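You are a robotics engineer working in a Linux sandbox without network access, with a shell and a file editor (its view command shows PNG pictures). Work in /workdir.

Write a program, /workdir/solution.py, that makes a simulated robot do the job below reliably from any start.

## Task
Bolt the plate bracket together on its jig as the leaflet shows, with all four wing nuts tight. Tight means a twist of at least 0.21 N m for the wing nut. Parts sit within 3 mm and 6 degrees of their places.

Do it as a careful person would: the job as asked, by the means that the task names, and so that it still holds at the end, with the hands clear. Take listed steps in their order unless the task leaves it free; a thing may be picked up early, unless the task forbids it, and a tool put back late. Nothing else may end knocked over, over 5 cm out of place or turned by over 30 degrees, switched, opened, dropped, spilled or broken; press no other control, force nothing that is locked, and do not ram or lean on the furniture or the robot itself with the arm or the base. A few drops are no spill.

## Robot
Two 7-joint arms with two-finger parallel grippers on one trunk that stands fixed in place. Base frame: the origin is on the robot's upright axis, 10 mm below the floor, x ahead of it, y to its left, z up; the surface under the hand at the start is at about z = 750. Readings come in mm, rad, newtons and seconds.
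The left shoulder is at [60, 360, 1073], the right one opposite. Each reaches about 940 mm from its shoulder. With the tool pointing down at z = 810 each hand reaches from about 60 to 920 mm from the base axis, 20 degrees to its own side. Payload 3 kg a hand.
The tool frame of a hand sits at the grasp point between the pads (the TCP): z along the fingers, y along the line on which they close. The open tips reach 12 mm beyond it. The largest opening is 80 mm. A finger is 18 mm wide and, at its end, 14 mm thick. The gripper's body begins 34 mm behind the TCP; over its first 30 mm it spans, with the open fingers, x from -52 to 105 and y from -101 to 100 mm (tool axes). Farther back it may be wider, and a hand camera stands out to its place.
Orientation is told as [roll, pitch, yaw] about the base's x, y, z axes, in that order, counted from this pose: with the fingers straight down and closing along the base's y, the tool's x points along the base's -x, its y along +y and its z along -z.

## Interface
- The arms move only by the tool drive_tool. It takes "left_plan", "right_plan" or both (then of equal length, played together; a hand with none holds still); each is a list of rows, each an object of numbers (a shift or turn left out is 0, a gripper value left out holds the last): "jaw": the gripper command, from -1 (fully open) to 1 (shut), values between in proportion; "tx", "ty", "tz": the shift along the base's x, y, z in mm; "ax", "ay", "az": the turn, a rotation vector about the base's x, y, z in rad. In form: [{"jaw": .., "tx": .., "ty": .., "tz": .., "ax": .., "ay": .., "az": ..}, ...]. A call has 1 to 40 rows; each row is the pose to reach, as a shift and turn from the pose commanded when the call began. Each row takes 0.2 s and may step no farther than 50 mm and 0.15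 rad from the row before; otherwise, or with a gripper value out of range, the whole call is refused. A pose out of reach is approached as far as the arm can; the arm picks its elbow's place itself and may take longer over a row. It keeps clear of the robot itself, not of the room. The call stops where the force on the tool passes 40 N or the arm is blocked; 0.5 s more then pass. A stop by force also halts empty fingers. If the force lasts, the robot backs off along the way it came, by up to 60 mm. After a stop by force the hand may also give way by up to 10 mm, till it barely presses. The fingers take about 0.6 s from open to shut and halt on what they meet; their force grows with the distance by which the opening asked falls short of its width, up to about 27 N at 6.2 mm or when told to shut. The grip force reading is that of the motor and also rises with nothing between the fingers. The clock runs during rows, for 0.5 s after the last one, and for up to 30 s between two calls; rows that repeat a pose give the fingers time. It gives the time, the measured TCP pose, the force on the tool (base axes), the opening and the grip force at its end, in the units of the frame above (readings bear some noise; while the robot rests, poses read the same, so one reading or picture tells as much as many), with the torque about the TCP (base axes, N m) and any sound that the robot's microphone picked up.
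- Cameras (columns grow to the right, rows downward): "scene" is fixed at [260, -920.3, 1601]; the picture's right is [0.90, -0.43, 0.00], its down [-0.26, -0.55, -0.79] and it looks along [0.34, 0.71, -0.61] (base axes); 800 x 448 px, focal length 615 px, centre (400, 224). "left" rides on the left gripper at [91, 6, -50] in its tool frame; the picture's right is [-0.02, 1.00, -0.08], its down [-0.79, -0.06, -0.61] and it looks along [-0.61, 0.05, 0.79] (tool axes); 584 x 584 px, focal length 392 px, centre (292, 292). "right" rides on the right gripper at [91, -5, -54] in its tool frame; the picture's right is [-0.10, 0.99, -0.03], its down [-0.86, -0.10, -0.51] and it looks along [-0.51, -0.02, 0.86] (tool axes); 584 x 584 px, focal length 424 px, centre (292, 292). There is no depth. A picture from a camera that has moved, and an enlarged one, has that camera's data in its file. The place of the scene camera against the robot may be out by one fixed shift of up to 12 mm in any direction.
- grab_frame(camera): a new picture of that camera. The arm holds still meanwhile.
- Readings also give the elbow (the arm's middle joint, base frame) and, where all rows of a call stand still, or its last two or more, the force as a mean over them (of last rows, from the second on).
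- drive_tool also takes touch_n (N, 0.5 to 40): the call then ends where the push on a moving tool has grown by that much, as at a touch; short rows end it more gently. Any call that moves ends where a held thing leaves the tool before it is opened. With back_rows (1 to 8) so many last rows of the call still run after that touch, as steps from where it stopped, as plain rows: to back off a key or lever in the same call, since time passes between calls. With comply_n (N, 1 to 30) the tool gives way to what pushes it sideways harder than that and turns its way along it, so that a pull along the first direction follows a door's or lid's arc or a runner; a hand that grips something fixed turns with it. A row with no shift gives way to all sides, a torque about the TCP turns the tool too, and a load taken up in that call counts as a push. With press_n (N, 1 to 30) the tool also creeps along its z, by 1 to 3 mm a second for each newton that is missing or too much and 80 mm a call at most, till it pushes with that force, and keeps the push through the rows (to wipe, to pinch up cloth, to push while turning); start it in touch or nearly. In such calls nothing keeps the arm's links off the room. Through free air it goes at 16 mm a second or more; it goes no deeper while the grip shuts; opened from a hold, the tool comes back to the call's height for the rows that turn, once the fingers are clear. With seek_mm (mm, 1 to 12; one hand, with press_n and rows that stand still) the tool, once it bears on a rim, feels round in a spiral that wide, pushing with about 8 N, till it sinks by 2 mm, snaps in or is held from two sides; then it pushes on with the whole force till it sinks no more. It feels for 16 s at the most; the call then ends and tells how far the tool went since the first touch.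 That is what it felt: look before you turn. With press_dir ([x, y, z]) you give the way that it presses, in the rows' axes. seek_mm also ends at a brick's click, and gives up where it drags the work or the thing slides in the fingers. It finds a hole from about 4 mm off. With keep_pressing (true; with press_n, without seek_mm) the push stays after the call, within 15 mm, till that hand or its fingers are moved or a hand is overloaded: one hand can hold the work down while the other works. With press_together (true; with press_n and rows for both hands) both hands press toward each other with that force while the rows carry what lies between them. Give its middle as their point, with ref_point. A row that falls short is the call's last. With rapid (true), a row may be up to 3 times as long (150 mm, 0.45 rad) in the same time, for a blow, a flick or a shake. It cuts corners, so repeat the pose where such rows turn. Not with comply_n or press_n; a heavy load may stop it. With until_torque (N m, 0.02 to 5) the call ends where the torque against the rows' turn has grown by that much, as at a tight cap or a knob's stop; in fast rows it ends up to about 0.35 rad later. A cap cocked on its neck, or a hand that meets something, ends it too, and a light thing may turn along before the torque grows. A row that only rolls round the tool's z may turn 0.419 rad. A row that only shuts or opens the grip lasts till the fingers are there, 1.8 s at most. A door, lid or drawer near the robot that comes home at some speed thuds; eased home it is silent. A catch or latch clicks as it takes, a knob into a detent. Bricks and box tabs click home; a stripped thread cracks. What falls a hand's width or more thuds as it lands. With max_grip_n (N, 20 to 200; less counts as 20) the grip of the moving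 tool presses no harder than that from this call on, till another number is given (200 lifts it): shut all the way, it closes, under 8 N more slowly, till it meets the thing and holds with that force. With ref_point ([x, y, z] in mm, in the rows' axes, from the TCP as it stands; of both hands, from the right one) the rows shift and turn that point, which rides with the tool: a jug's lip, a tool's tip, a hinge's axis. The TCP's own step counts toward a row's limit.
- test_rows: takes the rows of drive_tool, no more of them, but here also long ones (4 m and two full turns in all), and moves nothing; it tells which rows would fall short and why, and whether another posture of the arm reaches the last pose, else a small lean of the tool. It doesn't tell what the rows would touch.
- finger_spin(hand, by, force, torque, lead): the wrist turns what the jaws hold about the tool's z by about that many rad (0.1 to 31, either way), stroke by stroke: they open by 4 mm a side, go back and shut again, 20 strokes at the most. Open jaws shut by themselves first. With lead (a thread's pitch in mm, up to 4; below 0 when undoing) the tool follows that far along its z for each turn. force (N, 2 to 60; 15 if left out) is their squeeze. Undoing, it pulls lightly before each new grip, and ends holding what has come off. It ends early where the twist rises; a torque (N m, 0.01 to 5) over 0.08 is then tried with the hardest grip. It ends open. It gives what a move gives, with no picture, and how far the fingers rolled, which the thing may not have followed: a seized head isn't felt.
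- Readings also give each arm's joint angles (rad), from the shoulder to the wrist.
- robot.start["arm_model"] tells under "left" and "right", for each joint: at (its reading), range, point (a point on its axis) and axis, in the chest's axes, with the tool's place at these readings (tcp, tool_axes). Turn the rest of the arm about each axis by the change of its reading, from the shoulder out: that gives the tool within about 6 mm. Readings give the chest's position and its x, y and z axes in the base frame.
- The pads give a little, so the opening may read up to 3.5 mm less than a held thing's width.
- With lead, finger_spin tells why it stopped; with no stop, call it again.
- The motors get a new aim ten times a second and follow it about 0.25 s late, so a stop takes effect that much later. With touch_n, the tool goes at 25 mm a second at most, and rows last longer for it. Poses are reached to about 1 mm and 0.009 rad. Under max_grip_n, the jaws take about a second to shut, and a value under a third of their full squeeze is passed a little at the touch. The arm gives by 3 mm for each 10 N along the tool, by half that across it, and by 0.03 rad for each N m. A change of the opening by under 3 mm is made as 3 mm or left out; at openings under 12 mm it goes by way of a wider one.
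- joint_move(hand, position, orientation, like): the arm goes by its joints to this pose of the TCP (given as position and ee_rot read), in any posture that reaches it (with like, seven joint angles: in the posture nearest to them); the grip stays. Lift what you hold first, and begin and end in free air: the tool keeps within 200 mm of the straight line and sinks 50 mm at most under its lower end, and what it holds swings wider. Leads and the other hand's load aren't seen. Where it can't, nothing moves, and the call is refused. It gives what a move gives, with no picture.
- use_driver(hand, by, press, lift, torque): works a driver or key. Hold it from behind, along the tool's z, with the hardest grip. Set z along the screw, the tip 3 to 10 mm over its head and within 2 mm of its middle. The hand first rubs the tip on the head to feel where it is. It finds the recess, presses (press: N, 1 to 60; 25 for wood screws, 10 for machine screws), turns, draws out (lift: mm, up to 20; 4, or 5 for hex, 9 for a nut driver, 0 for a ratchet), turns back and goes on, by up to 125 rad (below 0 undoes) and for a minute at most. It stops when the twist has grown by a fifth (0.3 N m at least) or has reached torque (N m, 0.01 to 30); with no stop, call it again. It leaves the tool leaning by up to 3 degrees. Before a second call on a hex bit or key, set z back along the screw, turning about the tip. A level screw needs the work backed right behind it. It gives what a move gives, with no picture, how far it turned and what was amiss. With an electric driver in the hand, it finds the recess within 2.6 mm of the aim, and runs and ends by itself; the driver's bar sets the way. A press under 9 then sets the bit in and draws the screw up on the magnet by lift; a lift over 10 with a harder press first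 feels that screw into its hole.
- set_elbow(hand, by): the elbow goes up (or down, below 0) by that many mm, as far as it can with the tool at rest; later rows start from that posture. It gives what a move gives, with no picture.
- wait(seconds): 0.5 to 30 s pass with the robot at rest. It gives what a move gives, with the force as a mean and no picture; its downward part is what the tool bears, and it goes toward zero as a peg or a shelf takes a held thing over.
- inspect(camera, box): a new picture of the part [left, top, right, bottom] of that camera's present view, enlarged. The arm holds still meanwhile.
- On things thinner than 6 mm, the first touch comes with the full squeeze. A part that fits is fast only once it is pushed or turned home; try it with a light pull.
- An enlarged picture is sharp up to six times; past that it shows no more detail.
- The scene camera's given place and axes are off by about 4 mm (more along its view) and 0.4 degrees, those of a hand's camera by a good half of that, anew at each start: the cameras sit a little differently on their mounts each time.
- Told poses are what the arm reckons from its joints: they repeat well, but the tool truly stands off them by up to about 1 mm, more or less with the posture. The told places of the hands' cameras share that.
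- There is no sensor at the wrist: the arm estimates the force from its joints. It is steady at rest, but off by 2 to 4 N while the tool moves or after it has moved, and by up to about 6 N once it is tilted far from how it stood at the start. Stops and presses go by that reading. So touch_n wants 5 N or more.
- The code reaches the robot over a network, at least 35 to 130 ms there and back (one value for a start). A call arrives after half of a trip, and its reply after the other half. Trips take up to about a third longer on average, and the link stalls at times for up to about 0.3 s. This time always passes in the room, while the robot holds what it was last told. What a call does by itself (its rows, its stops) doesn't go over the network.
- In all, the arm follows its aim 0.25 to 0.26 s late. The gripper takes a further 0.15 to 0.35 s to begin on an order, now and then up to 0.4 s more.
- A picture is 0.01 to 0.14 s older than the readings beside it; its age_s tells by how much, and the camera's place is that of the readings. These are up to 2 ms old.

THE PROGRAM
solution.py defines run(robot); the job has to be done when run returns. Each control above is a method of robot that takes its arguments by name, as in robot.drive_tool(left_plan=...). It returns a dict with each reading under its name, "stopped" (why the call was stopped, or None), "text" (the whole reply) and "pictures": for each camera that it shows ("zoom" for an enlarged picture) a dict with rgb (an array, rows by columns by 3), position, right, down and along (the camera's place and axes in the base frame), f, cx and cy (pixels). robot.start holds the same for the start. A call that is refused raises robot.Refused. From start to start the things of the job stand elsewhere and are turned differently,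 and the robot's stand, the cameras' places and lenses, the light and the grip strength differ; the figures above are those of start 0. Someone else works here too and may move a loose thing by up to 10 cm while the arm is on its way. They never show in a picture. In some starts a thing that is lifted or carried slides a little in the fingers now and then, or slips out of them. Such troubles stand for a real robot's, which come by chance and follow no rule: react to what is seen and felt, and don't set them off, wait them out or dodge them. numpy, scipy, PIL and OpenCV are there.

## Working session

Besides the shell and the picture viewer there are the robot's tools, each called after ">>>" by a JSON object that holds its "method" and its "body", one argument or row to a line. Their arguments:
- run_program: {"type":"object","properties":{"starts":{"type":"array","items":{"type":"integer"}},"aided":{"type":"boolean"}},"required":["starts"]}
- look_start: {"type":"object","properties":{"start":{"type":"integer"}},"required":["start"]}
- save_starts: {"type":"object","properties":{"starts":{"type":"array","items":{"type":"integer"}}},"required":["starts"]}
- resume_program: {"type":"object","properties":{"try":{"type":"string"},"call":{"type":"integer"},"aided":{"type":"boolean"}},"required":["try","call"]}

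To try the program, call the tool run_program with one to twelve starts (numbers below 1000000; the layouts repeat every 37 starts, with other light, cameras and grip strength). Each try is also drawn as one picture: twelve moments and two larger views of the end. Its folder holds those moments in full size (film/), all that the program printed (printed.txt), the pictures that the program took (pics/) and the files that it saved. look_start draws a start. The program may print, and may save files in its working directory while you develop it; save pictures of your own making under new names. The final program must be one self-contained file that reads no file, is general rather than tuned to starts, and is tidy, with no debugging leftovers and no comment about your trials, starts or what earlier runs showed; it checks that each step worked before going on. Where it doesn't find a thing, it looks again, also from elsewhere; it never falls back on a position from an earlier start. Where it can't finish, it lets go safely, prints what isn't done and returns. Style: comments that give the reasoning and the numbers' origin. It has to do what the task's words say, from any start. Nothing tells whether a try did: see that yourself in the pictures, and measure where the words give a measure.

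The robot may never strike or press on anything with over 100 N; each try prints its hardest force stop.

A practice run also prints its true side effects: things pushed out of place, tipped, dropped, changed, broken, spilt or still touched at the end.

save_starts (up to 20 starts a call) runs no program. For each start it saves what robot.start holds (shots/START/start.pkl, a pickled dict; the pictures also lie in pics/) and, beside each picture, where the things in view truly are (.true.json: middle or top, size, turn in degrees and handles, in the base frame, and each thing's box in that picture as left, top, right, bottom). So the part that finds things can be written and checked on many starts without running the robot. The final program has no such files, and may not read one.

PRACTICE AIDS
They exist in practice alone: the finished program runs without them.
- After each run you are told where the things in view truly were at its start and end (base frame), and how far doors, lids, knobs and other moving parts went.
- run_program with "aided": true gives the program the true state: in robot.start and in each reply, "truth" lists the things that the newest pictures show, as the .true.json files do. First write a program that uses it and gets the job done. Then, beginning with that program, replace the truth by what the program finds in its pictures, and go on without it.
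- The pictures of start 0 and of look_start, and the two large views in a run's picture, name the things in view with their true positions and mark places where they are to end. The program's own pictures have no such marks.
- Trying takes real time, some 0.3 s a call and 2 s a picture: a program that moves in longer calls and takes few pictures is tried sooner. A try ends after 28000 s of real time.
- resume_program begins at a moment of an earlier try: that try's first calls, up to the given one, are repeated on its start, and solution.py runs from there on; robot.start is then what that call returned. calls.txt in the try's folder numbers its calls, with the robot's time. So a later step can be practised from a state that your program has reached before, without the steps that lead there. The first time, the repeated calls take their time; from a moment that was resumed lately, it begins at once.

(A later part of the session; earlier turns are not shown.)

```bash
            if best.cost < 7:
                break
        return best


''')
rep('src/e_arm.py','''class Arm:
''','''class Setback(Exception):
    """A step went wrong; it may work after another look."""


class Arm:
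''','''        picture = robot.start["pictures"]''','''        self.wound_back = self.roll_range[1] - 0.8  # the roll from which nuts are turned
        self.easy_posture = model["at"]
        picture = robot.start["pictures"]''',
"self.load = self.hold = None  # the part in the hand, and its pose in the tool's frame","self.load = self.grip = self.hold = None  # the part in the hand, how it was taken, its pose in the tool's frame",
'''        self.reply = reply
''','''        self.joints = np.array(reply[self.side + "_joint angles"])
''')
cut('src/e_arm.py',"    def settle_at(","    def set_opening",'''    def settle_at(self, pose):
        """Come as near to a pose in free air as the arm's steps allow; the aim keeps the correction."""
        stopped = self.drive([pose], stride=12, rest=2)
        miss = self.error(pose)[:3]
        if not stopped and np.abs(miss[:2]).max() > 0.6:
            stopped = self.drive([shift(miss * (np.abs(miss) > 0.6)) @ pose], rest=2)
        return stopped

    def spin(self, angle, sink=0.0, step=0.4, opening=None, **options):
        """Roll about the tool's axis, clockwise as seen from above, and sink by so many mm meanwhile."""
        shares = np.linspace(0, 1, 2 + int(abs(angle) / step))[1:]
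        poses = [shift(0, 0, -sink * share) @ self.aim @ turn(0, 0, angle * share) for share in shares]
        try:
            return self.drive(poses, opening, swing=0.41, rest=2, **options)
        except self.robot.Refused:  # only rows that the robot counts as pure rolls may be so long
            return self.drive(poses, opening, rest=2, **options)

    @property
    def twisted(self):
        """Near its base the arm may swing its shoulder half round, and then works at its joints' limits."""
        return np.abs(self.joints[[0, 2]]).max() > 1.8

    def untwist(self):
        orientation = Rotation.from_matrix((self.aim @ DOWN)[:3, :3]).as_euler("xyz")
        with contextlib.suppress(self.robot.Refused):
            self.read(self.robot.joint_move(hand=self.side, position=self.aim[:3, 3].tolist(),
                                            orientation=orientation.tolist(), like=self.easy_posture))

''')
rep('src/a_base.py',"import copy","import contextlib\nimport copy")
rep('src/h_look.py','''class Setback(Exception):
    """A step went wrong; it may work after another look."""


''','','''        self.out.add(arm)
        self.cruise(arm, goal, opening)
''','''        self.cruise(arm, goal, opening)
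        if arm.twisted:
            self.park(arm)
            self.cruise(arm, goal, opening)
''','''    def cruise(self, arm, goal, opening=None):
''','''    def cruise(self, arm, goal, opening=None):
        self.out.add(arm)
''','''self.bench.level + 220])))
''','''self.bench.level + 260])))
        if abs(arm.joints[2]) > 0.8:  # here it has room to swing back
            arm.untwist()
''',"from another side than in earlier views.","from another side than the earlier eyes.",
"self.bench.things(without=part)","self.bench.things(self.bench.parts(without=part))",
"sight @ unit(view.eye - middle))) for view in earlier]","sight @ unit(other - middle))) for other in earlier]")
cut('src/h_look.py',"    def measure(self","    def calibrate(",'''    def close_up(self, arm, points, margin, part=None):
        """An enlarged picture that knows which of the fitted bolts and nuts block it."""
        view = arm.look(points, margin)
        view.screens += [(other.shape, other.pose) for other in self.bench.fitted
                         if other.kind in (BOLT, NUT) and other is not part]
        return view

    def measure(self, arm, shape, guess, doubt, part=None):
        """A thing's pose from two close views, or None if it isn't within 8 mm of the guess."""
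        eyes, good = [], []
        while len(good) < 2:
            if len(eyes) == len(good) + 2 + bool(good):
                return None
            points = apply(guess, (shape.corners[::4] + shape.middle) / 2) + 2 * UP
            self.go_to_see(arm, points, 95 + shape.radius, eyes, part)
            view = self.close_up(arm, apply(guess, shape.corners), 14, part)
            eyes.append(view.eye)
            # One view leaves the distance open: the second is searched along that line of sight.
            shifts = (np.outer(np.arange(-25, 25, 0.5), unit(good[0].eye - points.mean(0))) if good else grid(8, 0.8))
            guesses = [about(apply(guess, shape.middle), turn(0, 0, share * doubt[5])) @ guess
                       for share in (0, -0.5, 0.5, -1, 1)]
            flat_doubt = np.multiply(doubt, (1, 1, 0.3, 1, 1, 1))
            pose, support = search([view], shape, guesses, shifts, flat_doubt)
            if part and 0.3 < support < 0.75:
                spans = (0.15,) if part.kind.rests_level(guess) else (0.6, 0.15)
                pose, support = tumble([view], shape, pose, flat_doubt, spans)
            if support > SEEN:
                guess = pose
                good.append(view)
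        pose, support = fit(good, shape, guess, doubt)
        if part and support < 0.7:
            pose, support = tumble(good, shape, pose, doubt, (0.15,))
        return pose if support > SEEN else None

    def locate(self, arm, part):
        """Measure where a loose part lies. If it is gone, it is struck off the list."""
        lean = 0.03 if tilt(part.pose) < 3 * DEG else 0.2
        doubt = (3, 3, 3, lean, lean, 0.03 if part.kind in SHEETS else 0.2)
        pose = self.measure(arm, part.shape, part.pose, doubt, part)
        if pose is None or not self.bench.settle(part, pose):
            self.bench.loose.remove(part)
            raise Setback(f"no {part.kind.name} is where one was seen")

''')
cut('src/h_look.py',"    def examine(",None,'''    def examine(self, arm, view, examined):
        """Note the washers on the pegs, and enlarge each other place that may hold a part."""
        bench, doubtful = self.bench, []
        for peg in PEGS if bench.missing([WASHER]) else ():
            guess = bench.board @ peg @ shift(0, 0, PEG_TOP)
            if view.shows(apply(guess, WASHER.shape.corners)).all():
                part = Part(WASHER, *search([view], WASHER.shape, [guess], grid(4, 1), (3, 3, 0.5, 0.01, 0.01, 0.01)))
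                if part.support > SEEN:
                    bench.add(part)
        kinds = [kind for kind in SMALL_PARTS if sum(part.kind is kind for part in bench.fitted) < kind.count]
        while bench.missing(kinds) and (place := bench.clue(view, examined)) is not None:
            examined.append(place)
            close_up = self.close_up(arm, place, 40)
            if part := bench.identify(close_up, place, kinds):
                bench.add(part)
                if not bench.certain(close_up, part) and part in bench.loose:
                    doubtful.append(part)
        for part in doubtful:
            with contextlib.suppress(Setback):
                self.locate(arm, part)


''')
rep('src/h_look.py',"[Eye(aside)]","[aside]","while bench.missing(kinds) and (place := bench.clue","while (doubtful or bench.missing(kinds)) and (place := bench.clue")
E
cat > src/i_job.py <<'E'
# ---------------------------------------------------------------------------
# Handling the parts.
# ---------------------------------------------------------------------------

TOUCH = 8.0  # N; the force estimate drifts by up to 4 N in a move
PITCH = 1.0  # of an M6 thread
STRADDLE = 14.0  # an opening just wider than a nut's hub
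BACKLASH = 32 * DEG  # fingers that straddle the wings turn so far before their edges meet them
TWIST = 0.40  # N m; the task asks for 0.21, and the estimate is off by up to 0.15


def seated(kind, pose, seat):
    """Whether a part is on its seat; for a nut, whether it is two turns down its bolt."""
    off = inverse(seat) @ pose
    return (np.linalg.norm(off[:2, 3]) < 2.5 and -2 < off[2, 3] < (4.4 if kind is NUT else 2)
            and abs(off[2, 2]) > np.cos((2 if kind in SHEETS else 5) * DEG)
            and (kind not in SHEETS or abs(off[1, 0]) < 2 * DEG))


class Fitter(Lookout):
    def lower(self, arm, pose, guarded=14.0):
        """Go down to a pose, feeling for a touch on the last part. Gives by how much it fell short."""
        above = shift(0, 0, guarded) @ pose
        if arm.aim[2, 3] > above[2, 3] + 1 and (stopped := arm.drive([above], stride=25, rest=1)):
            raise Setback(f"the {arm.side} arm was stopped on its way down: {stopped}")
        # The force estimate may jump by itself; only a real touch comes again at the same height.
        height = np.inf
        while arm.pose[2, 3] < height - 1 and arm.pose[2, 3] > pose[2, 3] + 0.7:
            height = arm.pose[2, 3]
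            if not arm.drive([pose], stride=5, rest=1, touch_n=TOUCH) or self.lost(arm):
                break
        return arm.pose[2, 3] - pose[2, 3]

    def rise(self, arm):
        """Straight up, slowly while the fingers are beside other things."""
        top = self.aloft(arm, arm.aim)
        steps = [shift(0, 0, lift) @ arm.aim for lift in (3, 9, 20) if arm.aim[2, 3] + lift < top[2, 3]]
        if stopped := arm.drive(steps + [top], stride=25, rest=1):
            raise Setback(f"the {arm.side} arm was stopped on its way up: {stopped}")

    @staticmethod
    def lost(arm):
        return arm.load and arm.width < arm.grip.width - 4.5  # the pads give by up to 3.5 mm

    def pick(self, part, grip):
        arm, name = grip.arm, part.kind.name
        part.failed_grips.append(grip.tool)  # so that a second try is made another way
        self.travel(arm, grip.tool, grip.opening)
        # Someone may have moved the part while the arm was on its way.
        view = self.close_up(arm, apply(part.pose, part.shape.corners), 10)
        pose, support = fit([view], part.shape, part.pose, (1, 1, 1, 0.02, 0.02, 0.02), 1.5)
        if support < 0.4 or np.linalg.norm(apply(pose, part.shape.middle) - part.middle) > 2:
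            raise Setback(f"the {name} isn't as it was seen")
        if self.lower(arm, grip.tool) > 2.5:
            raise Setback(f"the fingers met something on their way to the {name}")
        arm.set_opening(0)
        if not -4 < arm.width - grip.width < 1.5:
            arm.set_opening(grip.opening)
            raise Setback(f"the fingers didn't take the {name} as planned")
        hold = inverse(arm.pose) @ part.pose
        hold[1, 3] -= apply(hold, part.shape.middle)[1]  # the fingers have centred it
        arm.load, arm.grip, arm.hold = part, grip, hold
        self.rise(arm)

    def check_hold(self, arm, also=()):
        """See how the part sits in the fingers. Gives the picture and how far (mm) it has slid."""
        part = arm.load
        if self.lost(arm):
            raise Setback(f"the {part.kind.name} has slipped")
        view = arm.look(np.vstack([apply(arm.pose @ arm.hold, part.shape.corners), *also]), 7)
        # In the tool's frame: the pads leave a part free to slide along them and to swing between them.
        inner = view.seen_from(arm.pose)
        hold, support = fit([inner], part.shape, arm.hold, (0.4, 0.4, 0.5, 0.02, 0.03, 0.1), 1.2)
        if support < 0.7:
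            guesses = [about((0, 0, 6), turn(0, angle, 0)) @ arm.hold for angle in np.linspace(-0.4, 0.4, 17)]
            other = search([inner], part.shape, guesses, grid(8, 0.7, (0, 2)), (2, 0.4, 2, 0.05, 0.1, 0.2), 0.7, 8)
            if other[1] > support + 0.08:
                hold, support = other
        if support < 0.45:
            raise Setback(f"the {part.kind.name} isn't seen in the fingers")
        slid = np.linalg.norm((hold - arm.hold)[:3, 3]) + 20 * np.linalg.norm((hold - arm.hold)[:3, 2])
        arm.hold = hold
        return view, slid

    def let_go(self, arm):
        arm.load.pose = arm.pose @ arm.hold
        arm.set_opening(max(16, arm.grip.width + 2 * PLAY))
        arm.load = None
        self.rise(arm)

    def set_down(self, planner, arm, use):
        """Set the held part down at a free place, and see how it comes to rest."""
        part, guarded = arm.load, 14
        for step in range(2):  # plan again once it is known how the part sits in the fingers
            tool = planner.release(arm.grip, arm.hold, use)[1]
            if tool is None and use == STAND:
                return self.set_down(planner, arm, SHIFT)
            tool = arm.grip.tool if tool is None else tool
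            if step == 0 or np.abs(arm.error(self.aloft(arm, tool)) / AIM_STEP).max() > 5:
                self.travel(arm, tool)
            if step == 0:
                try:
                    self.check_hold(arm)
                except Setback:  # however it hangs there, the touch tells when it is down
                    guarded = 45
        self.lower(arm, tool, guarded)
        self.let_go(arm)
        part.staged, part.failed_grips = True, []
        if part.kind not in SHEETS:
            seen = self.bench.identify(arm.look(part.middle, 40), part.middle, [part.kind])
            if not seen:
                self.bench.loose.remove(part)
                raise Setback(f"the {part.kind.name} isn't where it was let go")
            self.bench.settle(part, seen.pose)

    def seat_for(self, arm, seat):
        """A seat's pose as this arm reckons it: on a socket, or on the line through all four."""
        y, z = seat[1:3, 3]
        if y in arm.stations:
            return arm.stations[y] @ shift(0, 0, z)
        stations = max((other.stations for other in (arm, *self.arms)), key=len)
        slope, middle = np.polyfit(list(stations), [pose[:3, 3] for pose in stations.values()], 1)
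        return shift(middle) @ turn(0, 0, heading(slope) - np.pi / 2) @ seat

    def line_up(self, planner, arm):
        """Bring the part 2.5 mm over the socket or the bolts. Gives how far it then has to go down."""
        kind = arm.load.kind
        tool = planner.release(arm.grip, arm.hold, FIT)[1]
        if tool is None:
            raise Setback(f"the {kind.name} can't be fitted as it is held")
        seat = self.seat_for(arm, planner.seat)
        planned = inverse(self.bench.board @ planner.seat) @ tool @ arm.hold
        entry = (SOCKET_TOP if kind is BOLT else SOCKET_FLOOR + BOLT_LENGTH) - planner.seat[2, 3] - planned[2, 3]
        self.travel(arm, tool)
        if kind is BOLT and (stopped := arm.drive([shift(0, 0, entry + 14) @ tool], stride=25, rest=2)):
            raise Setback(f"the {arm.side} arm was stopped over the socket: {stopped}")
        if kind in SHEETS:
            self.check_hold(arm)
        else:
            # In one picture of both, the camera's errors cancel.
            shape, foot = (SOCKET, 0) if kind is BOLT else (BOLT_TIP, SOCKET_FLOOR)
            guess = seat @ shift(0, 0, foot - planner.seat[2, 3])
            view, slid = self.check_hold(arm, [apply(guess, shape.corners)])
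            if slid > 2.5:  # one picture can't tell well how far it slid along the line of sight
                raise Setback(f"the {kind.name} has slid in the fingers")
            view.screens.append((kind.shape, arm.pose @ arm.hold))
            pose, support = search([view], shape, [guess], grid(2, 0.4), (0.7, 0.7, 0.3, 1e-3, 1e-3, 1e-3), 0.5)
            if support > 0.45:
                seat = shift(pose[:3, 3] - guess[:3, 3]) @ seat
        tool = within_reach(arm, seat @ planned @ inverse(arm.hold))[1]
        tool[:3, 3] += (seat @ planned)[:3, 3] - (tool @ arm.hold)[:3, 3]
        if not np.isfinite(arm.strain(tool) + crowding(planner.relief, tool, tool[None, :3, 3])):
            raise Setback(f"the {kind.name} can't be fitted as it is held")
        if stopped := arm.settle_at(shift(0, 0, entry + 2.5) @ tool):
            raise Setback(f"the {arm.side} arm was stopped over the jig: {stopped}")
        return entry + 2.5

    def insert(self, arm, way):
        """Lower the lined-up part by that many mm, feeling for the hole if it bears on a rim."""
        kind, goal = arm.load.kind, shift(0, 0, -way) @ arm.aim
        # A bolt's head on the socket's rim yields only a few newtons before it is at depth: aim lower.
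        deeper = shift(0, 0, -1.5 if kind is BOLT else 0)
        for seek in (False, True):
            if seek:
                arm.drive([arm.aim], rest=2, press_n=6, seek_mm=2.5)
                arm.aim = arm.pose
            self.lower(arm, deeper @ placed(arm.aim, np.r_[arm.aim[:2, 3], goal[2, 3]]), way + 10)
            # What is 4 mm down its bolts slides the rest of the way by itself.
            if self.lost(arm) or arm.pose[2, 3] - goal[2, 3] < max(1.5, way - 6.5):
                return self.let_go(arm)
        raise Setback(f"the {kind.name} didn't go down onto its seat")

    def start_nut(self, arm, seat):
        """Press the lined-up nut onto its bolt and turn it as far as the wrist goes, then spin
        it down to a turn or two short of its seat. A nut that clamps the light bracket before
        the others are on would let the hand tip it off their bolts."""
        nut = arm.load
        arm.drive([shift(0, 0, -4) @ arm.aim], stride=1, rest=1)  # 0.7 mm of lead-in; the rest gives 2.5 N
        angle = np.ptp(arm.roll_range) - 1.4
        arm.spin(angle, PITCH * angle / (2 * np.pi), 0.3)
        self.let_go(arm)
        nut.pose = placed(nut.pose, apply(seat, (0, 0, 4.9)))
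        for _ in range(7):
            if self.stroke(arm, nut, seat, 0.4):
                break

    def stroke(self, arm, nut, seat, step):
        """Turn a nut on by half a turn, in rows of that many rad. Open fingers push against
        its wings: pinched by their tips, it would slip at 0.2 N m. Gives whether it is tight."""
        def over_wings(roll):
            middle = np.r_[seat[:2, 3], max(nut.pose[2, 3], seat[2, 3]) + NUT.height + 3]
            tool = within_reach(arm, arm.posed(middle + FINGERTIP * UP, roll=roll))[1]
            tool = placed(tool, middle) @ shift(0, 0, -FINGERTIP)
            return tool @ turn(0, 0, wrap(heading(tool[:3, 0]) - heading(nut.pose[:3, 0]), np.pi))

        tool = over_wings(arm.wound_back + 0.2 - np.pi / 2)
        if np.linalg.norm((tool - arm.aim)[:2, 3]) > 3:
            self.travel(arm, tool, STRADDLE)
        arm.spin(arm.attitude(arm.aim)[1] - arm.attitude(tool)[1], opening=STRADDLE)
        view = arm.look(apply(nut.pose, NUT.shape.corners), 10)
        guesses = [placed(yaw @ half, nut.pose[:3, 3]) for yaw in YAWS[:12] for half in (np.eye(4), turn(0, 0, 0.13))]
        pose, support = search([view], NUT.shape, guesses, grid(3, 0.6), (1, 1, 0.5, 0.02, 0.02, 0.1), 0.6)
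        if support < 0.45:
            raise Setback("the wing nut isn't seen on its bolt")
        nut.pose = placed(turn(0, 0, heading(pose[:3, 0])), nut.pose[:3, 3])
        tool = over_wings(min(arm.attitude(tool)[1], arm.roll_range[1] - 0.35 - np.pi / 2))
        arm.settle_at(tool)
        arm.drive([shift(0, 0, -9.5) @ arm.aim], stride=5, rest=2)  # 2 mm short of the hub
        arm.idle_torques.append(arm.torque[2])
        before = arm.attitude(arm.aim)[1]
        end = max(before - np.pi - BACKLASH, arm.roll_range[0] + 0.45)
        tight = False
        while not tight and (angle := arm.attitude(arm.aim)[1] - end) > 0.05:
            arm.spin(angle, 0, step, until_torque=0.3)
            tight = self.wrench(arm)
        turned = max(0, before - arm.attitude(arm.pose)[1] - BACKLASH)
        nut.pose = shift(0, 0, -PITCH * turned / (2 * np.pi)) @ nut.pose @ turn(0, 0, -turned)
        arm.spin(-0.35)
        arm.drive([shift(0, 0, 10) @ arm.aim], stride=5, rest=1)
        return tight

    @staticmethod
    def wrench(arm):
        """While a nut resists, turn on in small steps till it bears the twist, or turns freely again."""
        for _ in range(12):
            twist = arm.torque[2] - np.mean(arm.idle_torques)
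            if twist > TWIST or twist < 0.15 or arm.attitude(arm.aim)[1] < arm.roll_range[0] + 0.3:
                break
            arm.spin(3 * DEG)
        return twist > TWIST

    def fit(self, planner, arm):
        """Fit the held part. If one picture doesn't show it on its seat, it stays among the loose ones."""
        part, seat = arm.load, self.seat_for(arm, planner.seat)
        way = self.line_up(planner, arm)
        part.staged = True
        if part.kind is NUT:
            return self.start_nut(arm, seat)
        self.insert(arm, way)
        part.pose = seat @ turn(0, 0, heading((inverse(seat) @ part.pose)[:3, 0]))
        view = self.close_up(arm, apply(part.pose, part.shape.corners), 10)
        pose, support = fit([view], part.shape, part.pose, (0.5, 0.5, 3, 0.05, 0.05, 0.05), 3)
        if support > SEEN and seated(part.kind, pose, seat):
            self.note_fitted(part, planner.seat)

    def note_fitted(self, part, seat):
        part.seat = seat
        self.bench.loose.remove(part)
        self.bench.fitted.append(part)


E
cat > src/j_run.py <<'E'
# ---------------------------------------------------------------------------
# The job.
# ---------------------------------------------------------------------------

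def steps():
    """The leaflet's steps: each part's kind and its seat in the board's frame."""
    for y in STATIONS:
        yield BOLT, shift(0, y, SOCKET_FLOOR)
    z = SOCKET_TOP
    for kind in (PLATE, LINER, SPACER, PLATE, WASHER, NUT):
        for y in (0,) if kind in SHEETS else STATIONS:
            yield kind, shift(0, y, z)
        z += kind.height


class Job(Fitter):
    def __init__(self, robot):
        super().__init__(robot)
        self.tight = []
        self.last_seen = None  # where a part was last handled: a search starts there

    def open_steps(self):
        return [(kind, seat) for kind, seat in steps()
                if not any(np.array_equal(part.seat, seat) for part in self.bench.fitted)]

    def arm_at(self, seat):
        """The nearest arm that has measured a seat."""
        arms = [arm for arm in self.arms if seat[1, 3] in arm.stations or len(arm.stations) == len(STATIONS)]
        return min(arms, key=lambda arm: np.linalg.norm(apply(self.bench.board, seat[:3, 3]) - arm.shoulder))

    def choose(self, kind, seat):
        """The part to move next, the arm and the uses to plan for: the easiest
        part of its kind, or else one that lies in the way of those."""
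        parts = [part for part in self.bench.loose if part.kind is kind]
        if not parts:
            raise Setback(f"no loose {kind.name} was found")
        moves = []
        for part in sorted(parts, key=lambda part: (not part.staged, np.linalg.norm(part.middle - self.bench.board[:3, 3]))):
            if np.linalg.norm((part.pose - self.bench.board @ seat)[:3, 3]) < 8:
                return part, self.arm_at(seat)
            moves.append(Planner(self.bench, self.arms, part, seat).move(self.arms))
            if moves[-1].grip and (part.staged or kind in SHEETS):
                return part, moves[-1].grip.arm
        for other in self.bench.loose if not any(move.grip for move in moves) else ():
            if any(0 < np.linalg.norm(other.middle - part.middle) < other.shape.radius + part.shape.radius + 20
                   for part in parts):
                moves.append(Planner(self.bench, self.arms, other, seat).move(self.arms, (SHIFT,)))
        move = min(moves, key=lambda move: move.cost)
        # With no grip at all, a closer look may still show one.
        return move.part, move.grip.arm if move.grip else min(
            self.arms, key=lambda arm: np.linalg.norm(move.part.middle - arm.shoulder))

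    def advance(self):
        """Make one move toward the first open step: find a part, measure it, and fit it or set it down."""
        kind, seat = self.open_steps()[0]
        for kinds in (SHEETS, SMALL_PARTS):
            if self.bench.missing(kinds if self.last_seen is None else set(kinds) & {kind}):
                self.survey(kinds, apply(self.bench.board, (-60, -400, 0)) if self.last_seen is None else self.last_seen)
        part, arm = self.choose(kind, seat)
        self.last_seen = part.middle
        self.locate(arm, part)
        if part.kind is kind and seated(kind, part.pose, self.seat_for(arm, seat)):
            return self.note_fitted(part, seat)
        planner = Planner(self.bench, self.arms, part, seat)
        move = planner.move([arm]) if part.kind is kind else planner.move([arm], (SHIFT,))
        if move.grip is None:
            raise Setback(f"the {part.kind.name} can't be taken as it lies")
        self.pick(part, move.grip)
        if move.use == FIT:
            return self.fit(planner, arm)
        return self.set_down(planner, arm, move.use)

    def recover(self):
        """After a setback: lift the hand clear and empty it."""
        for arm in list(self.out):
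            part = arm.load
            if part and arm.width < 1:
                part.pose, arm.load = arm.pose @ arm.hold, None
                self.last_seen = part.middle
                self.bench.loose.remove(part)
            self.rise(arm)
            if arm.load:
                self.set_down(Planner(self.bench, self.arms, part, self.open_steps()[0][1]), arm, SHIFT)

    def tighten(self):
        """Tighten the next nut, from the middle outward."""
        nut = min((part for part in self.bench.fitted if part.kind is NUT and part not in self.tight),
                  key=lambda part: abs(part.seat[1, 3]))
        arm = self.arm_at(nut.seat)
        for _ in range(10):
            if self.stroke(arm, nut, self.seat_for(arm, nut.seat), 0.1):
                return self.tight.append(nut)
        raise Setback("a wing nut doesn't come tight")

    def persist(self, action, done, tries):
        """Repeat an action till it is done, recovering from its setbacks."""
        troubled = False
        for _ in range(tries):
            try:
                if troubled:
                    self.recover()
                troubled = False
                action()
                if done():
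                    return
            except Setback as setback:
                print(f"Trying again: {setback}.")
                troubled = True
        raise Setback("too many tries have failed")

    def work(self):
        self.persist(self.find_bench, lambda: True, 3)
        while left := len(self.open_steps()):
            self.persist(self.advance, lambda: len(self.open_steps()) < left, 14)
        self.persist(self.tighten, lambda: len(self.tight) == NUT.count, 8)


def run(robot):
    job = Job(robot)
    try:
        job.work()
    except Setback as setback:
        print(f"Giving up: {setback}.")
    for arm in list(job.out):
        job.park(arm)
E
python3 - <<'E'
from ed import *
rep('zdebug.py',"np.round(arm.reply[arm.side+'_joint angles'],1)","arm.joints.round(1)",
"""spy(Fitter,'line_up',lambda r,s,pl,g:'part at '+bd(g.arm.pose@g.arm.hold))
spy(Fitter,'confirm',lambda r,s,arm,part,seat:'%s %s'%([bd(e[1]) for e in D.views[-1].fits.values()],sup()))""",
"""spy(Fitter,'line_up',lambda r,s,pl,arm:'part at %s %s'%(bd(arm.pose@arm.hold),sup()))
spy(Fitter,'fit',lambda r,*a:'%s %s'%([bd(e[1]) for e in D.views[-1].fits.values()],sup()))
spy(Fitter,'stroke',lambda r,s,arm,nut,*a:'%s seen %s %s now %s'%(r,[bd(e[1]) for e in D.views[-1].fits.values()],sup(),bd(nut.pose)))
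spy(Fitter,'note_fitted',lambda r,s,p,seat:'%s %d real %.0f'%(p.kind.name,len(s.bench.fitted),time.time()-D.t0))""",
"p.support,p.staged) for","p.support,(p.staged,p.seat)) for","p.staged=st;","p.staged,p.seat=st if isinstance(st,tuple) else (st,list(_steps())[len(j.bench.fitted)][1] if key=='fitted' else None);",
"""def _choose(j,kind,seat,*a):
    STATES[D.calls]=snapshot(j)
    if D.stop and D.stop(j,kind,seat): raise SystemExit
    return '%s %s'%(kind.name,seat[1:3,3])
spy(Fitter,'choose',None,_choose)
spy(Fitter,'__init__',""","""def _choose(j,kind=NUT,seat=np.eye(4)):
    STATES[D.calls]=snapshot(j)
    if D.stop and D.stop(j,kind,seat): raise SystemExit
    return '%s %s'%(kind.name,seat[1:3,3])
spy(Job,'choose',None,_choose)
spy(Job,'tighten',None,_choose)
spy(Job,'__init__',""",
"""        steps=lambda:list(_steps())[len(s['fitted']):]
""","","    j.out=set()\n","    j.out=set();j.last_seen=s['board'][:3,3]\n","        if o: j.out.add(a)","        a.easy_posture=[0.2,-0.1,0.1,2.2,0,1,0.3]\n        if o: j.out.add(a)",
"and (opts or r['stopped'])","and (set(opts)-{'touch_n'} or r['stopped'] or 'sound' in r['text'])","[l for l in r['text'].split","[l[:110] for l in r['text'].split")
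rep('src/e_arm.py',"        self.load = self.grip","        self.idle_torques = [self.torque[2]]  # readings about the vertical with nothing to resist\n        self.load = self.grip")
rep('src/e_arm.py',"self.idle_torques = [self.torque[2]]","self.idle_torques = []")
rep('dev.py',"p.staged=sg;","p.staged=sg[0] if isinstance(sg,tuple) else sg;")
E
cat > t6.py <<'E'
exec(open('/workdir/dev.py').read())
r=Run('011_start3');b=r.bench(225);A=arms(3)
p=[p for p in b.loose if p.kind is BOLT][0]
t=time.time();m=Planner(b,A,p,shift(0,90,17.8)).move(A);print(m.use,m.cost,m.grip and m.grip.width,time.time()-t)
b.loose=[];b.fitted=[]
for c in r.calls:
    v=r.view(c)
    if v.eye[2]-b.level>330 and 30<c<45:
        t=time.time()
        while p:=b.identify_sheet(v,apply(b.board,(-70,250,0))): b.loose.append(p);print(c,p.kind.name,r.bd(p.pose),p.support,time.time()-t)
        print(time.time()-t)
    elif 50<c<140 and v.pixel_size(v.on_level(np.array(v.rgb.shape[:2])/2,b.level))>.2:
        ex=[]
        while (pl:=b.clue(v,ex)) is not None: ex.append(pl)
        print(c,[apply(inverse(b.board),e)[:2].round().astype(int).tolist() for e in ex])
E
python3 t6.py
```

```text
None inf None 0.09490442276000977
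35 plate [-37.1 315.4  13.3] t1.2 y93.6 0.9330922242314648 1.399092674255371
35 liner [-43.6 200.3  13.9] t0.4 y77.2 0.9583333333333334 2.687171220779419
35 liner [ 14.8 187.1  14.1] t1.3 y77.3 0.5702247191011236 4.133520841598511
35 liner [ 25.4 320.5   8. ] t5.0 y93.5 0.5759803921568627 5.529596328735352
35 liner [-95.  313.1   5.9] t5.6 y93.5 0.5533498759305211 6.885611295700073
35 liner [-215.7   79.4   17.1] t10.5 y92.2 0.6571428571428571 8.168650388717651
35 liner [-101.9  213.8   12.4] t3.1 y77.3 0.6452702702702703 10.634941816329956
35 liner [114.7  99.1  31.4] t39.4 y179.9 0.592391304347826 14.714330434799194
18.333024740219116
37 liner [ 54.8 250.7   7.7] t25.3 y161.7 0.5833333333333334 0.8577175140380859
37 liner [139.6 142.8  34.6] t24.2 y39.3 0.75 2.5115773677825928
4.241128444671631
52 [[-70, -375], [-90, -345], [-90, -289], [-89, -229]]
60 [[-199, -275], [-213, -364], [-221, -284], [-92, -345], [-240, -280], [-93, -288]]
75 [[21, -230]]
79 [[-154, -223], [9, -217], [-15, -204], [-28, -166], [-34, -147], [22, -228], [-91, -291], [-21, -188], [-91, -232], [-230, -188], [-92, -172]]
89 [[-154, -225], [-201, -276], [-229, -285], [-160, -93], [-230, -179], [-81, -231], [-91, -284], [-135, -85], [-152, -38], [-92, -229], [-92, -168], [-208, -62]]
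93 [[3, -221], [75, -93]]
98 [[-13, -206], [-81, 20], [83, -97], [72, -91], [-28, -165], [-161, -96], [-139, -89], [-115, -96], [-89, -176], [-138, -27], [-156, -42]]
105 [[-213, -9], [-213, 37], [-214, 17], [-211, -42], [-79, 23], [-154, 108], [-155, -98], [-131, -88], [-222, -176], [-110, -97], [-131, -26], [-130, 36], [-134, 95], [-148, -42], [-148, -72], [-114, -73]]
125 [[75, -92], [111, -44]]
```

```bash
cd /workdir && ls && wc -l src/* && cat build.sh && cat extra.py | head -50
```

```text
build.sh
dev.py
e1.py
e2.py
e3.py
e4.py
e5.py
e6.py
e7.py
ed.py
extra.py
lib0.py
m1.py
mont.py
ortho.py
pics
runs
shots
solution.py
src
start0
t1.py
t2.py
t3.py
t4.py
t5.py
t6.py
tmp
x0.py
x1.py
zdebug.py
   84 src/a_base.py
   86 src/b_shape.py
  114 src/c_kit.py
  252 src/d_view.py
  175 src/e_arm.py
  151 src/f_bench.py
  201 src/g_plan.py
  247 src/h_look.py
  251 src/i_job.py
  125 src/j_run.py
 1686 total
#!/bin/bash
# build.sh [final | TRY CALL] ; extra.py is appended to development builds
cd /workdir
if [ "$1" = final ]; then cat src/[a-y]_*.py > solution.py; else
cat src/[a-y]_*.py zdebug.py extra.py > solution.py
if [ -n "$1" ]; then python3 - $1 $2 >> solution.py <<'P'
import sys,pickle,zlib,base64
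s=pickle.load(open(f'/workdir/runs/{sys.argv[1]}/states.pkl','rb'))[0][int(sys.argv[2])];s['call']=int(sys.argv[2])
print('D.state=%r'%base64.b64encode(zlib.compress(pickle.dumps(s))))
P
fi; fi
python3 -c "import solution" && wc -l solution.py
def install(self,kind,seat):
    for arm in self.arms: log(arm.reply[arm.side+'_joint angles'] if arm.side+'_joint angles' in arm.reply else '')
    arm=self.arms[0];home=[0.26, -0.07, 0.124, 2.211, 0.01, 0.998, 0.377]
    self.travel(arm,arm.posed(np.array([645,157,880.])))
    log('out',arm.reply[arm.side+'_joint angles'])
    arm.read(arm.robot.set_elbow(hand='left',by=200));log('elbow',arm.reply[arm.side+'_joint angles'],arm.error(arm.aim))
    self.park(arm);log('parked',arm.reply[arm.side+'_joint angles'])
    try:
        arm.read(arm.robot.joint_move(hand=arm.side,position=arm.reply[arm.side+'_position'],orientation=arm.reply[arm.side+'_ee_rot'],like=home))
    except Exception as e: log(e)
    log('reset',arm.reply[arm.side+'_joint angles'],arm.error(arm.aim))
    self.travel(arm,arm.posed(np.array([645,157,880.])))
    log('out',arm.reply[arm.side+'_joint angles'],arm.error(arm.aim))
    raise SystemExit
Fitter.install=install
```

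```bash
cd /workdir && cat src/a_base.py src/b_shape.py src/c_kit.py
```

```text
import collections
import contextlib
import copy
import functools
import itertools

import cv2
import numpy as np
from scipy.optimize import least_squares
from scipy.spatial.transform import Rotation

# ---------------------------------------------------------------------------
# Poses: 4x4 matrices in the base frame, mm and rad.
# ---------------------------------------------------------------------------

UP = np.array([0.0, 0.0, 1.0])
DEG = np.pi / 180


def shift(x, y=None, z=None):
    pose = np.eye(4)
    pose[:3, 3] = x if y is None else (x, y, z)
    return pose


def turn(x, y=None, z=None):
    pose = np.eye(4)
    pose[:3, :3] = cv2.Rodrigues(np.array(x if y is None else (x, y, z), float))[0]
    return pose


def inverse(pose):
    back = np.eye(4)
    back[:3, :3] = pose[:3, :3].T
    back[:3, 3] = -pose[:3, :3].T @ pose[:3, 3]
    return back


def apply(pose, points):
    return np.asarray(points, float) @ pose[:3, :3].T + pose[:3, 3]


def rotvec(pose):
    return Rotation.from_matrix(pose[:3, :3]).as_rotvec()


def placed(pose, point):
    """The pose's orientation at another point."""
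    pose = pose.copy()
    pose[:3, 3] = point
    return pose


def about(point, rotation):
    """The motion that turns things about a point."""
    return shift(point) @ rotation @ shift(-np.asarray(point))


def unit(vector):
    return vector / np.maximum(np.linalg.norm(vector, axis=-1, keepdims=True), 1e-9)


def wrap(angle, period=2 * np.pi):
    return (angle + period / 2) % period - period / 2


def heading(vector):
    return np.arctan2(vector[1], vector[0])


def tilt(pose):
    return np.arccos(np.clip(pose[2, 2], -1, 1))


def aligning(a, b):
    """The shortest turn that takes direction a to direction b."""
    axis = np.cross(a, b)
    return turn(unit(axis) * np.arctan2(np.linalg.norm(axis), np.dot(a, b)))


DOWN = turn(0, np.pi, 0)  # fingers straight down, hand camera on the robot's side
YAWS = [turn(0, 0, k * 15 * DEG) for k in range(24)]


# ---------------------------------------------------------------------------
# Shapes: unions of convex solids, with the edges that a camera can see.
# ---------------------------------------------------------------------------

def ring(radius, z, corners=24, x=0.0, y=0.0):
    angles = np.arange(corners) * 2 * np.pi / corners
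    return np.c_[x + radius * np.cos(angles), y + radius * np.sin(angles), np.full(corners, z)]


def oblong(half_x, half_y, z, radius=0.0, x=0.0, y=0.0):
    """A rectangle, its corners rounded by the radius."""
    points = []
    for quarter, (sx, sy) in enumerate(((1, 1), (-1, 1), (-1, -1), (1, -1))):
        for angle in (quarter + np.linspace(0, 1, 5 if radius else 1)) * np.pi / 2:
            points.append((x + sx * (half_x - radius) + radius * np.cos(angle),
                           y + sy * (half_y - radius) + radius * np.sin(angle), z))
    return np.array(points)


def prism(outline, height):
    return outline, outline + height * UP


def block(xs, ys, zs):
    return prism(oblong(np.ptp(xs) / 2, np.ptp(ys) / 2, min(zs), 0, np.mean(xs), np.mean(ys)), np.ptp(zs))


class Shape:
    """Solids are pairs of outlines joined corner by corner. Rims are outlines
    drawn on a face (the mouths of holes), each with that face's normal."""

    def __init__(self, solids, rims=(), spacing=0.8):
        self.solids, self.spacing = solids, spacing
        self.planes = []
        edges = []
        for low, high in solids:
            middle = (low.mean(0) + high.mean(0)) / 2
            low_next, high_next = np.roll(low, -1, 0), np.roll(high, -1, 0)
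            sides = unit(np.cross(low_next - low, high - low))
            sides *= np.sign(np.sum(sides * (low - middle), 1))[:, None]
            cap = unit(np.cross(low, low_next).sum(0))
            cap *= np.sign(cap @ (high[0] - middle))
            self.planes.append((np.vstack([sides, cap, -cap]),
                                np.r_[np.sum(sides * low, 1), cap @ high[0], -cap @ low[0]]))
            for i, side in enumerate(sides):
                edges += [(low[i], low_next[i], side, -cap), (high[i], high_next[i], side, cap),
                          (low[i], high[i], side, sides[i - 1])]
        for outline, normal in rims:
            edges += [(a, b, normal, np.zeros(3)) for a, b in zip(outline, np.roll(outline, -1, 0))]
        samples = []
        for a, b, one, other in edges:
            count = max(1, round(np.linalg.norm(b - a) / spacing))
            samples += [(a + (b - a) * (k + 0.5) / count, unit(b - a), one, other) for k in range(count)]
        self.points, self.tangents, self.one, self.other = np.array(samples).transpose(1, 0, 2)
        self.sharp = np.sum(self.one * self.other, 1) < np.cos(40 * DEG)
        self.corners = np.vstack([np.vstack(solid) for solid in solids])
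        self.middle = (self.corners.min(0) + self.corners.max(0)) / 2
        self.radius = np.linalg.norm(self.corners - self.middle, axis=1).max()

    def hides(self, points, eye):
        """Which points have a solid between them and the eye (all in the shape's frame)."""
        hidden = np.zeros(len(points), bool)
        for normals, offsets in self.planes:
            room = offsets - 0.03 - points @ normals.T  # shrunk, so that no edge hides itself
            rate = (eye - points) @ normals.T
            crossing = room / np.where(np.abs(rate) < 1e-9, 1e-9, rate)
            hidden |= np.where(rate < 0, crossing, 0).max(1) < np.where(rate < 0, 1, crossing).min(1)
        return hidden

    def distance(self, points):
        """A lower bound of each point's distance from the shape; below 0 inside."""
        return np.min([(points @ normals.T - offsets).max(1) for normals, offsets in self.planes], 0)

    def edges(self, pose, eye):
        """Points and tangents of the outline and the creases seen from the eye."""
        eye = apply(inverse(pose), eye)
        one = np.sum((eye - self.points) * self.one, 1) > 0
        other = np.sum((eye - self.points) * self.other, 1) > 0
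        seen = np.flatnonzero((one ^ other) | (self.sharp & one & other))
        seen = seen[~self.hides(self.points[seen], eye)]
        # Edges seen end-on would crowd into a few pixels and count many times over.
        cells = np.round(unit(self.points[seen] - eye) * np.linalg.norm(self.middle - eye) / (0.7 * self.spacing))
        seen = seen[np.sort(np.unique(cells @ (1, 1e4, 1e8), return_index=True)[1])]
        return apply(pose, self.points[seen]), self.tangents[seen] @ pose[:3, :3].T


# ---------------------------------------------------------------------------
# The kit, measured in close-up pictures. A part's frame has its origin in the
# middle of its foot and z up as it is assembled. The board's frame lies on the
# board's top under the middle of the jig, y along the row of sockets.
# ---------------------------------------------------------------------------

HEX = 1 / np.sqrt(3)  # a hexagon's corner radius for each mm across its flats
STATIONS = (-90.0, -30.0, 30.0, 90.0)  # sockets along the jig, holes along the plates
TABLE = -9.0
TABLE_EDGE = -258.0
JIG_TOP = 10.0
SOCKET_TOP = 21.6
SOCKET_FLOOR = 17.8
REST_TOP = 14.0
PEG_TOP = 9.7
BOLT_LENGTH = 38.8
PEGS = [shift(-86, -170 - 58 * k, 0) for k in range(4)]
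WOOD_RINGS = [shift(55, -170 - 58 * k, 0) for k in range(4)]
RESTS = ([shift(-136, y, 0) for y in (-60, 60)]
         + [shift(x, y, 0) @ turn(0, 0, np.pi / 2) for x in (-100, 20) for y in (200, 310)])
SLOT_RIMS = [oblong(2.5, 15, 3, 2.4, x, y) for x in (-17, 17) for y in (-60, 60)]
WING = np.array([(4, 1.1), (10.9, 3.3), (16.1, 11.1), (15.3, 14.8), (13.4, 16.5), (9.1, 15.9), (4, 6.1)])


def tube(radius, bore, height):
    """The solid and the two rims of a bored cylinder."""
    return [prism(ring(radius, 0), height)], [(ring(bore, 0), -UP), (ring(bore, height), UP)]


def sheet(thickness, slots):
    holes = [ring(3.6, thickness, 24, 0, y) for y in STATIONS]
    return Shape([prism(oblong(28, 104, 0, 9), thickness)], [(rim, UP) for rim in holes + slots], 2.0)


def wing_nut():
    hub, rims = tube(6.5, 3.25, 8.0)
    wings = [tuple(np.c_[side * WING[:, 0], np.full(len(WING), y), WING[:, 1]] for y in (-1.27, 1.27))
             for side in (1, -1)]
    return Shape(hub + wings, rims)


def bolt_end(length):
    """The chamfered end of a bolt's shank, as far as it stands out."""
    chamfer = BOLT_LENGTH - 1.0
    return [(ring(3, BOLT_LENGTH - length), ring(3, chamfer)), (ring(3, chamfer), ring(2, BOLT_LENGTH))]


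def leaflet():
    """A card that leans back, with the frame and the dark panel that are printed on it."""
    lean = turn(0, -60 * DEG, 0)
    drawn = [oblong(133, 205, 0, 0, 141), oblong(34, 92.5, 0, 0, 46, -102.5)]
    return Shape([tuple(apply(lean, face) for face in block((0, 305), (-214, 214), (-1, 0)))],
                 [(apply(lean, outline), lean[:3, 2]) for outline in drawn], 6)


BOARD = Shape([block((-225, 104), (-389, 389), (TABLE, 0))], [(oblong(9, 60, 0, 0, -210.5), UP)], 2)
JIG = Shape([block((-45, 45), (-120, 120), (0, JIG_TOP))]
            + [prism(ring(10.4, JIG_TOP, 24, 0, y), SOCKET_TOP - JIG_TOP) for y in STATIONS], spacing=4)
SOCKET = Shape([prism(ring(10.4, JIG_TOP), SOCKET_TOP - JIG_TOP)], [(ring(10.6 * HEX, SOCKET_TOP, 6), UP)], 0.6)
WOOD_RING = Shape(*tube(11, 6.5, 5))
PEG = Shape([prism(ring(5.3, 0), PEG_TOP), prism(ring(2.3, PEG_TOP), 2)])
REST = Shape([block((-24, 24), (-5, 5), (0, REST_TOP))])
LEAFLET = leaflet()
SLOTS = Shape([prism(rim, 0.01) for rim in SLOT_RIMS], spacing=2)
BOLT_TIP = Shape(bolt_end(6), spacing=0.4)


class Kind:
    """A kind of part: how many there are, in how many turns about its axis it looks the
    same (24 for round), and how it can lie on its side, as (tilt, roll) in degrees."""

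    def __init__(self, name, shape, count, fold, lying=()):
        self.name, self.shape, self.count, self.fold = name, shape, count, fold
        self.height = shape.corners[:, 2].max()
        attitudes = YAWS[:24 // fold] + [yaw @ turn(0, lean * DEG, 0) @ turn(0, 0, roll * DEG)
                                         for yaw in YAWS for lean, roll in lying]
        self.rests = [self.resting(attitude) for attitude in attitudes]

    def rests_level(self, pose):
        """Whether the part could stay in this attitude on a level top."""
        return min(abs(abs(rest[2, 2]) - abs(pose[2, 2])) + abs(np.sin(tilt(rest)) - np.sin(tilt(pose)))
                   for rest in self.rests) < 0.15

    def resting(self, attitude):
        """The pose with its middle over the origin and its lowest point on z = 0."""
        pose = placed(attitude, 0) @ shift(-self.shape.middle)
        return shift(0, 0, -apply(pose, self.shape.corners)[:, 2].min()) @ pose


BOLT = Kind("bolt", Shape([prism(ring(10 * HEX, 0, 6), 3.9)] + bolt_end(BOLT_LENGTH - 3.9)), 4, 6, [(93.4, 30)])
PLATE = Kind("plate", sheet(3, SLOT_RIMS), 2, 2)
LINER = Kind("liner", sheet(5, []), 1, 2)
SPACER = Kind("spacer", Shape(*tube(9, 3.5, 16)), 4, 24, [(90, 0)])
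WASHER = Kind("washer", Shape(*tube(9, 3.3, 1.6)), 4, 24)
NUT = Kind("wing nut", wing_nut(), 4, 2, [(90, 73), (90, 90), (90, 107)])  # it rolls till a wing touches
SHEETS, SMALL_PARTS = (PLATE, LINER), (BOLT, SPACER, WASHER, NUT)


class Part:
    def __init__(self, kind, pose, support=1.0):
        self.kind, self.shape, self.pose, self.support = kind, kind.shape, pose, support
        self.seat = None  # once it is fitted
        self.staged = False  # set down by the robot where it is easy to take
        self.failed_grips = []

    @property
    def middle(self):
        return apply(self.pose, self.shape.middle)

    @property
    def upright(self):
        return tilt(self.pose) < 25 * DEG or self.kind in (PLATE, LINER, WASHER)
```

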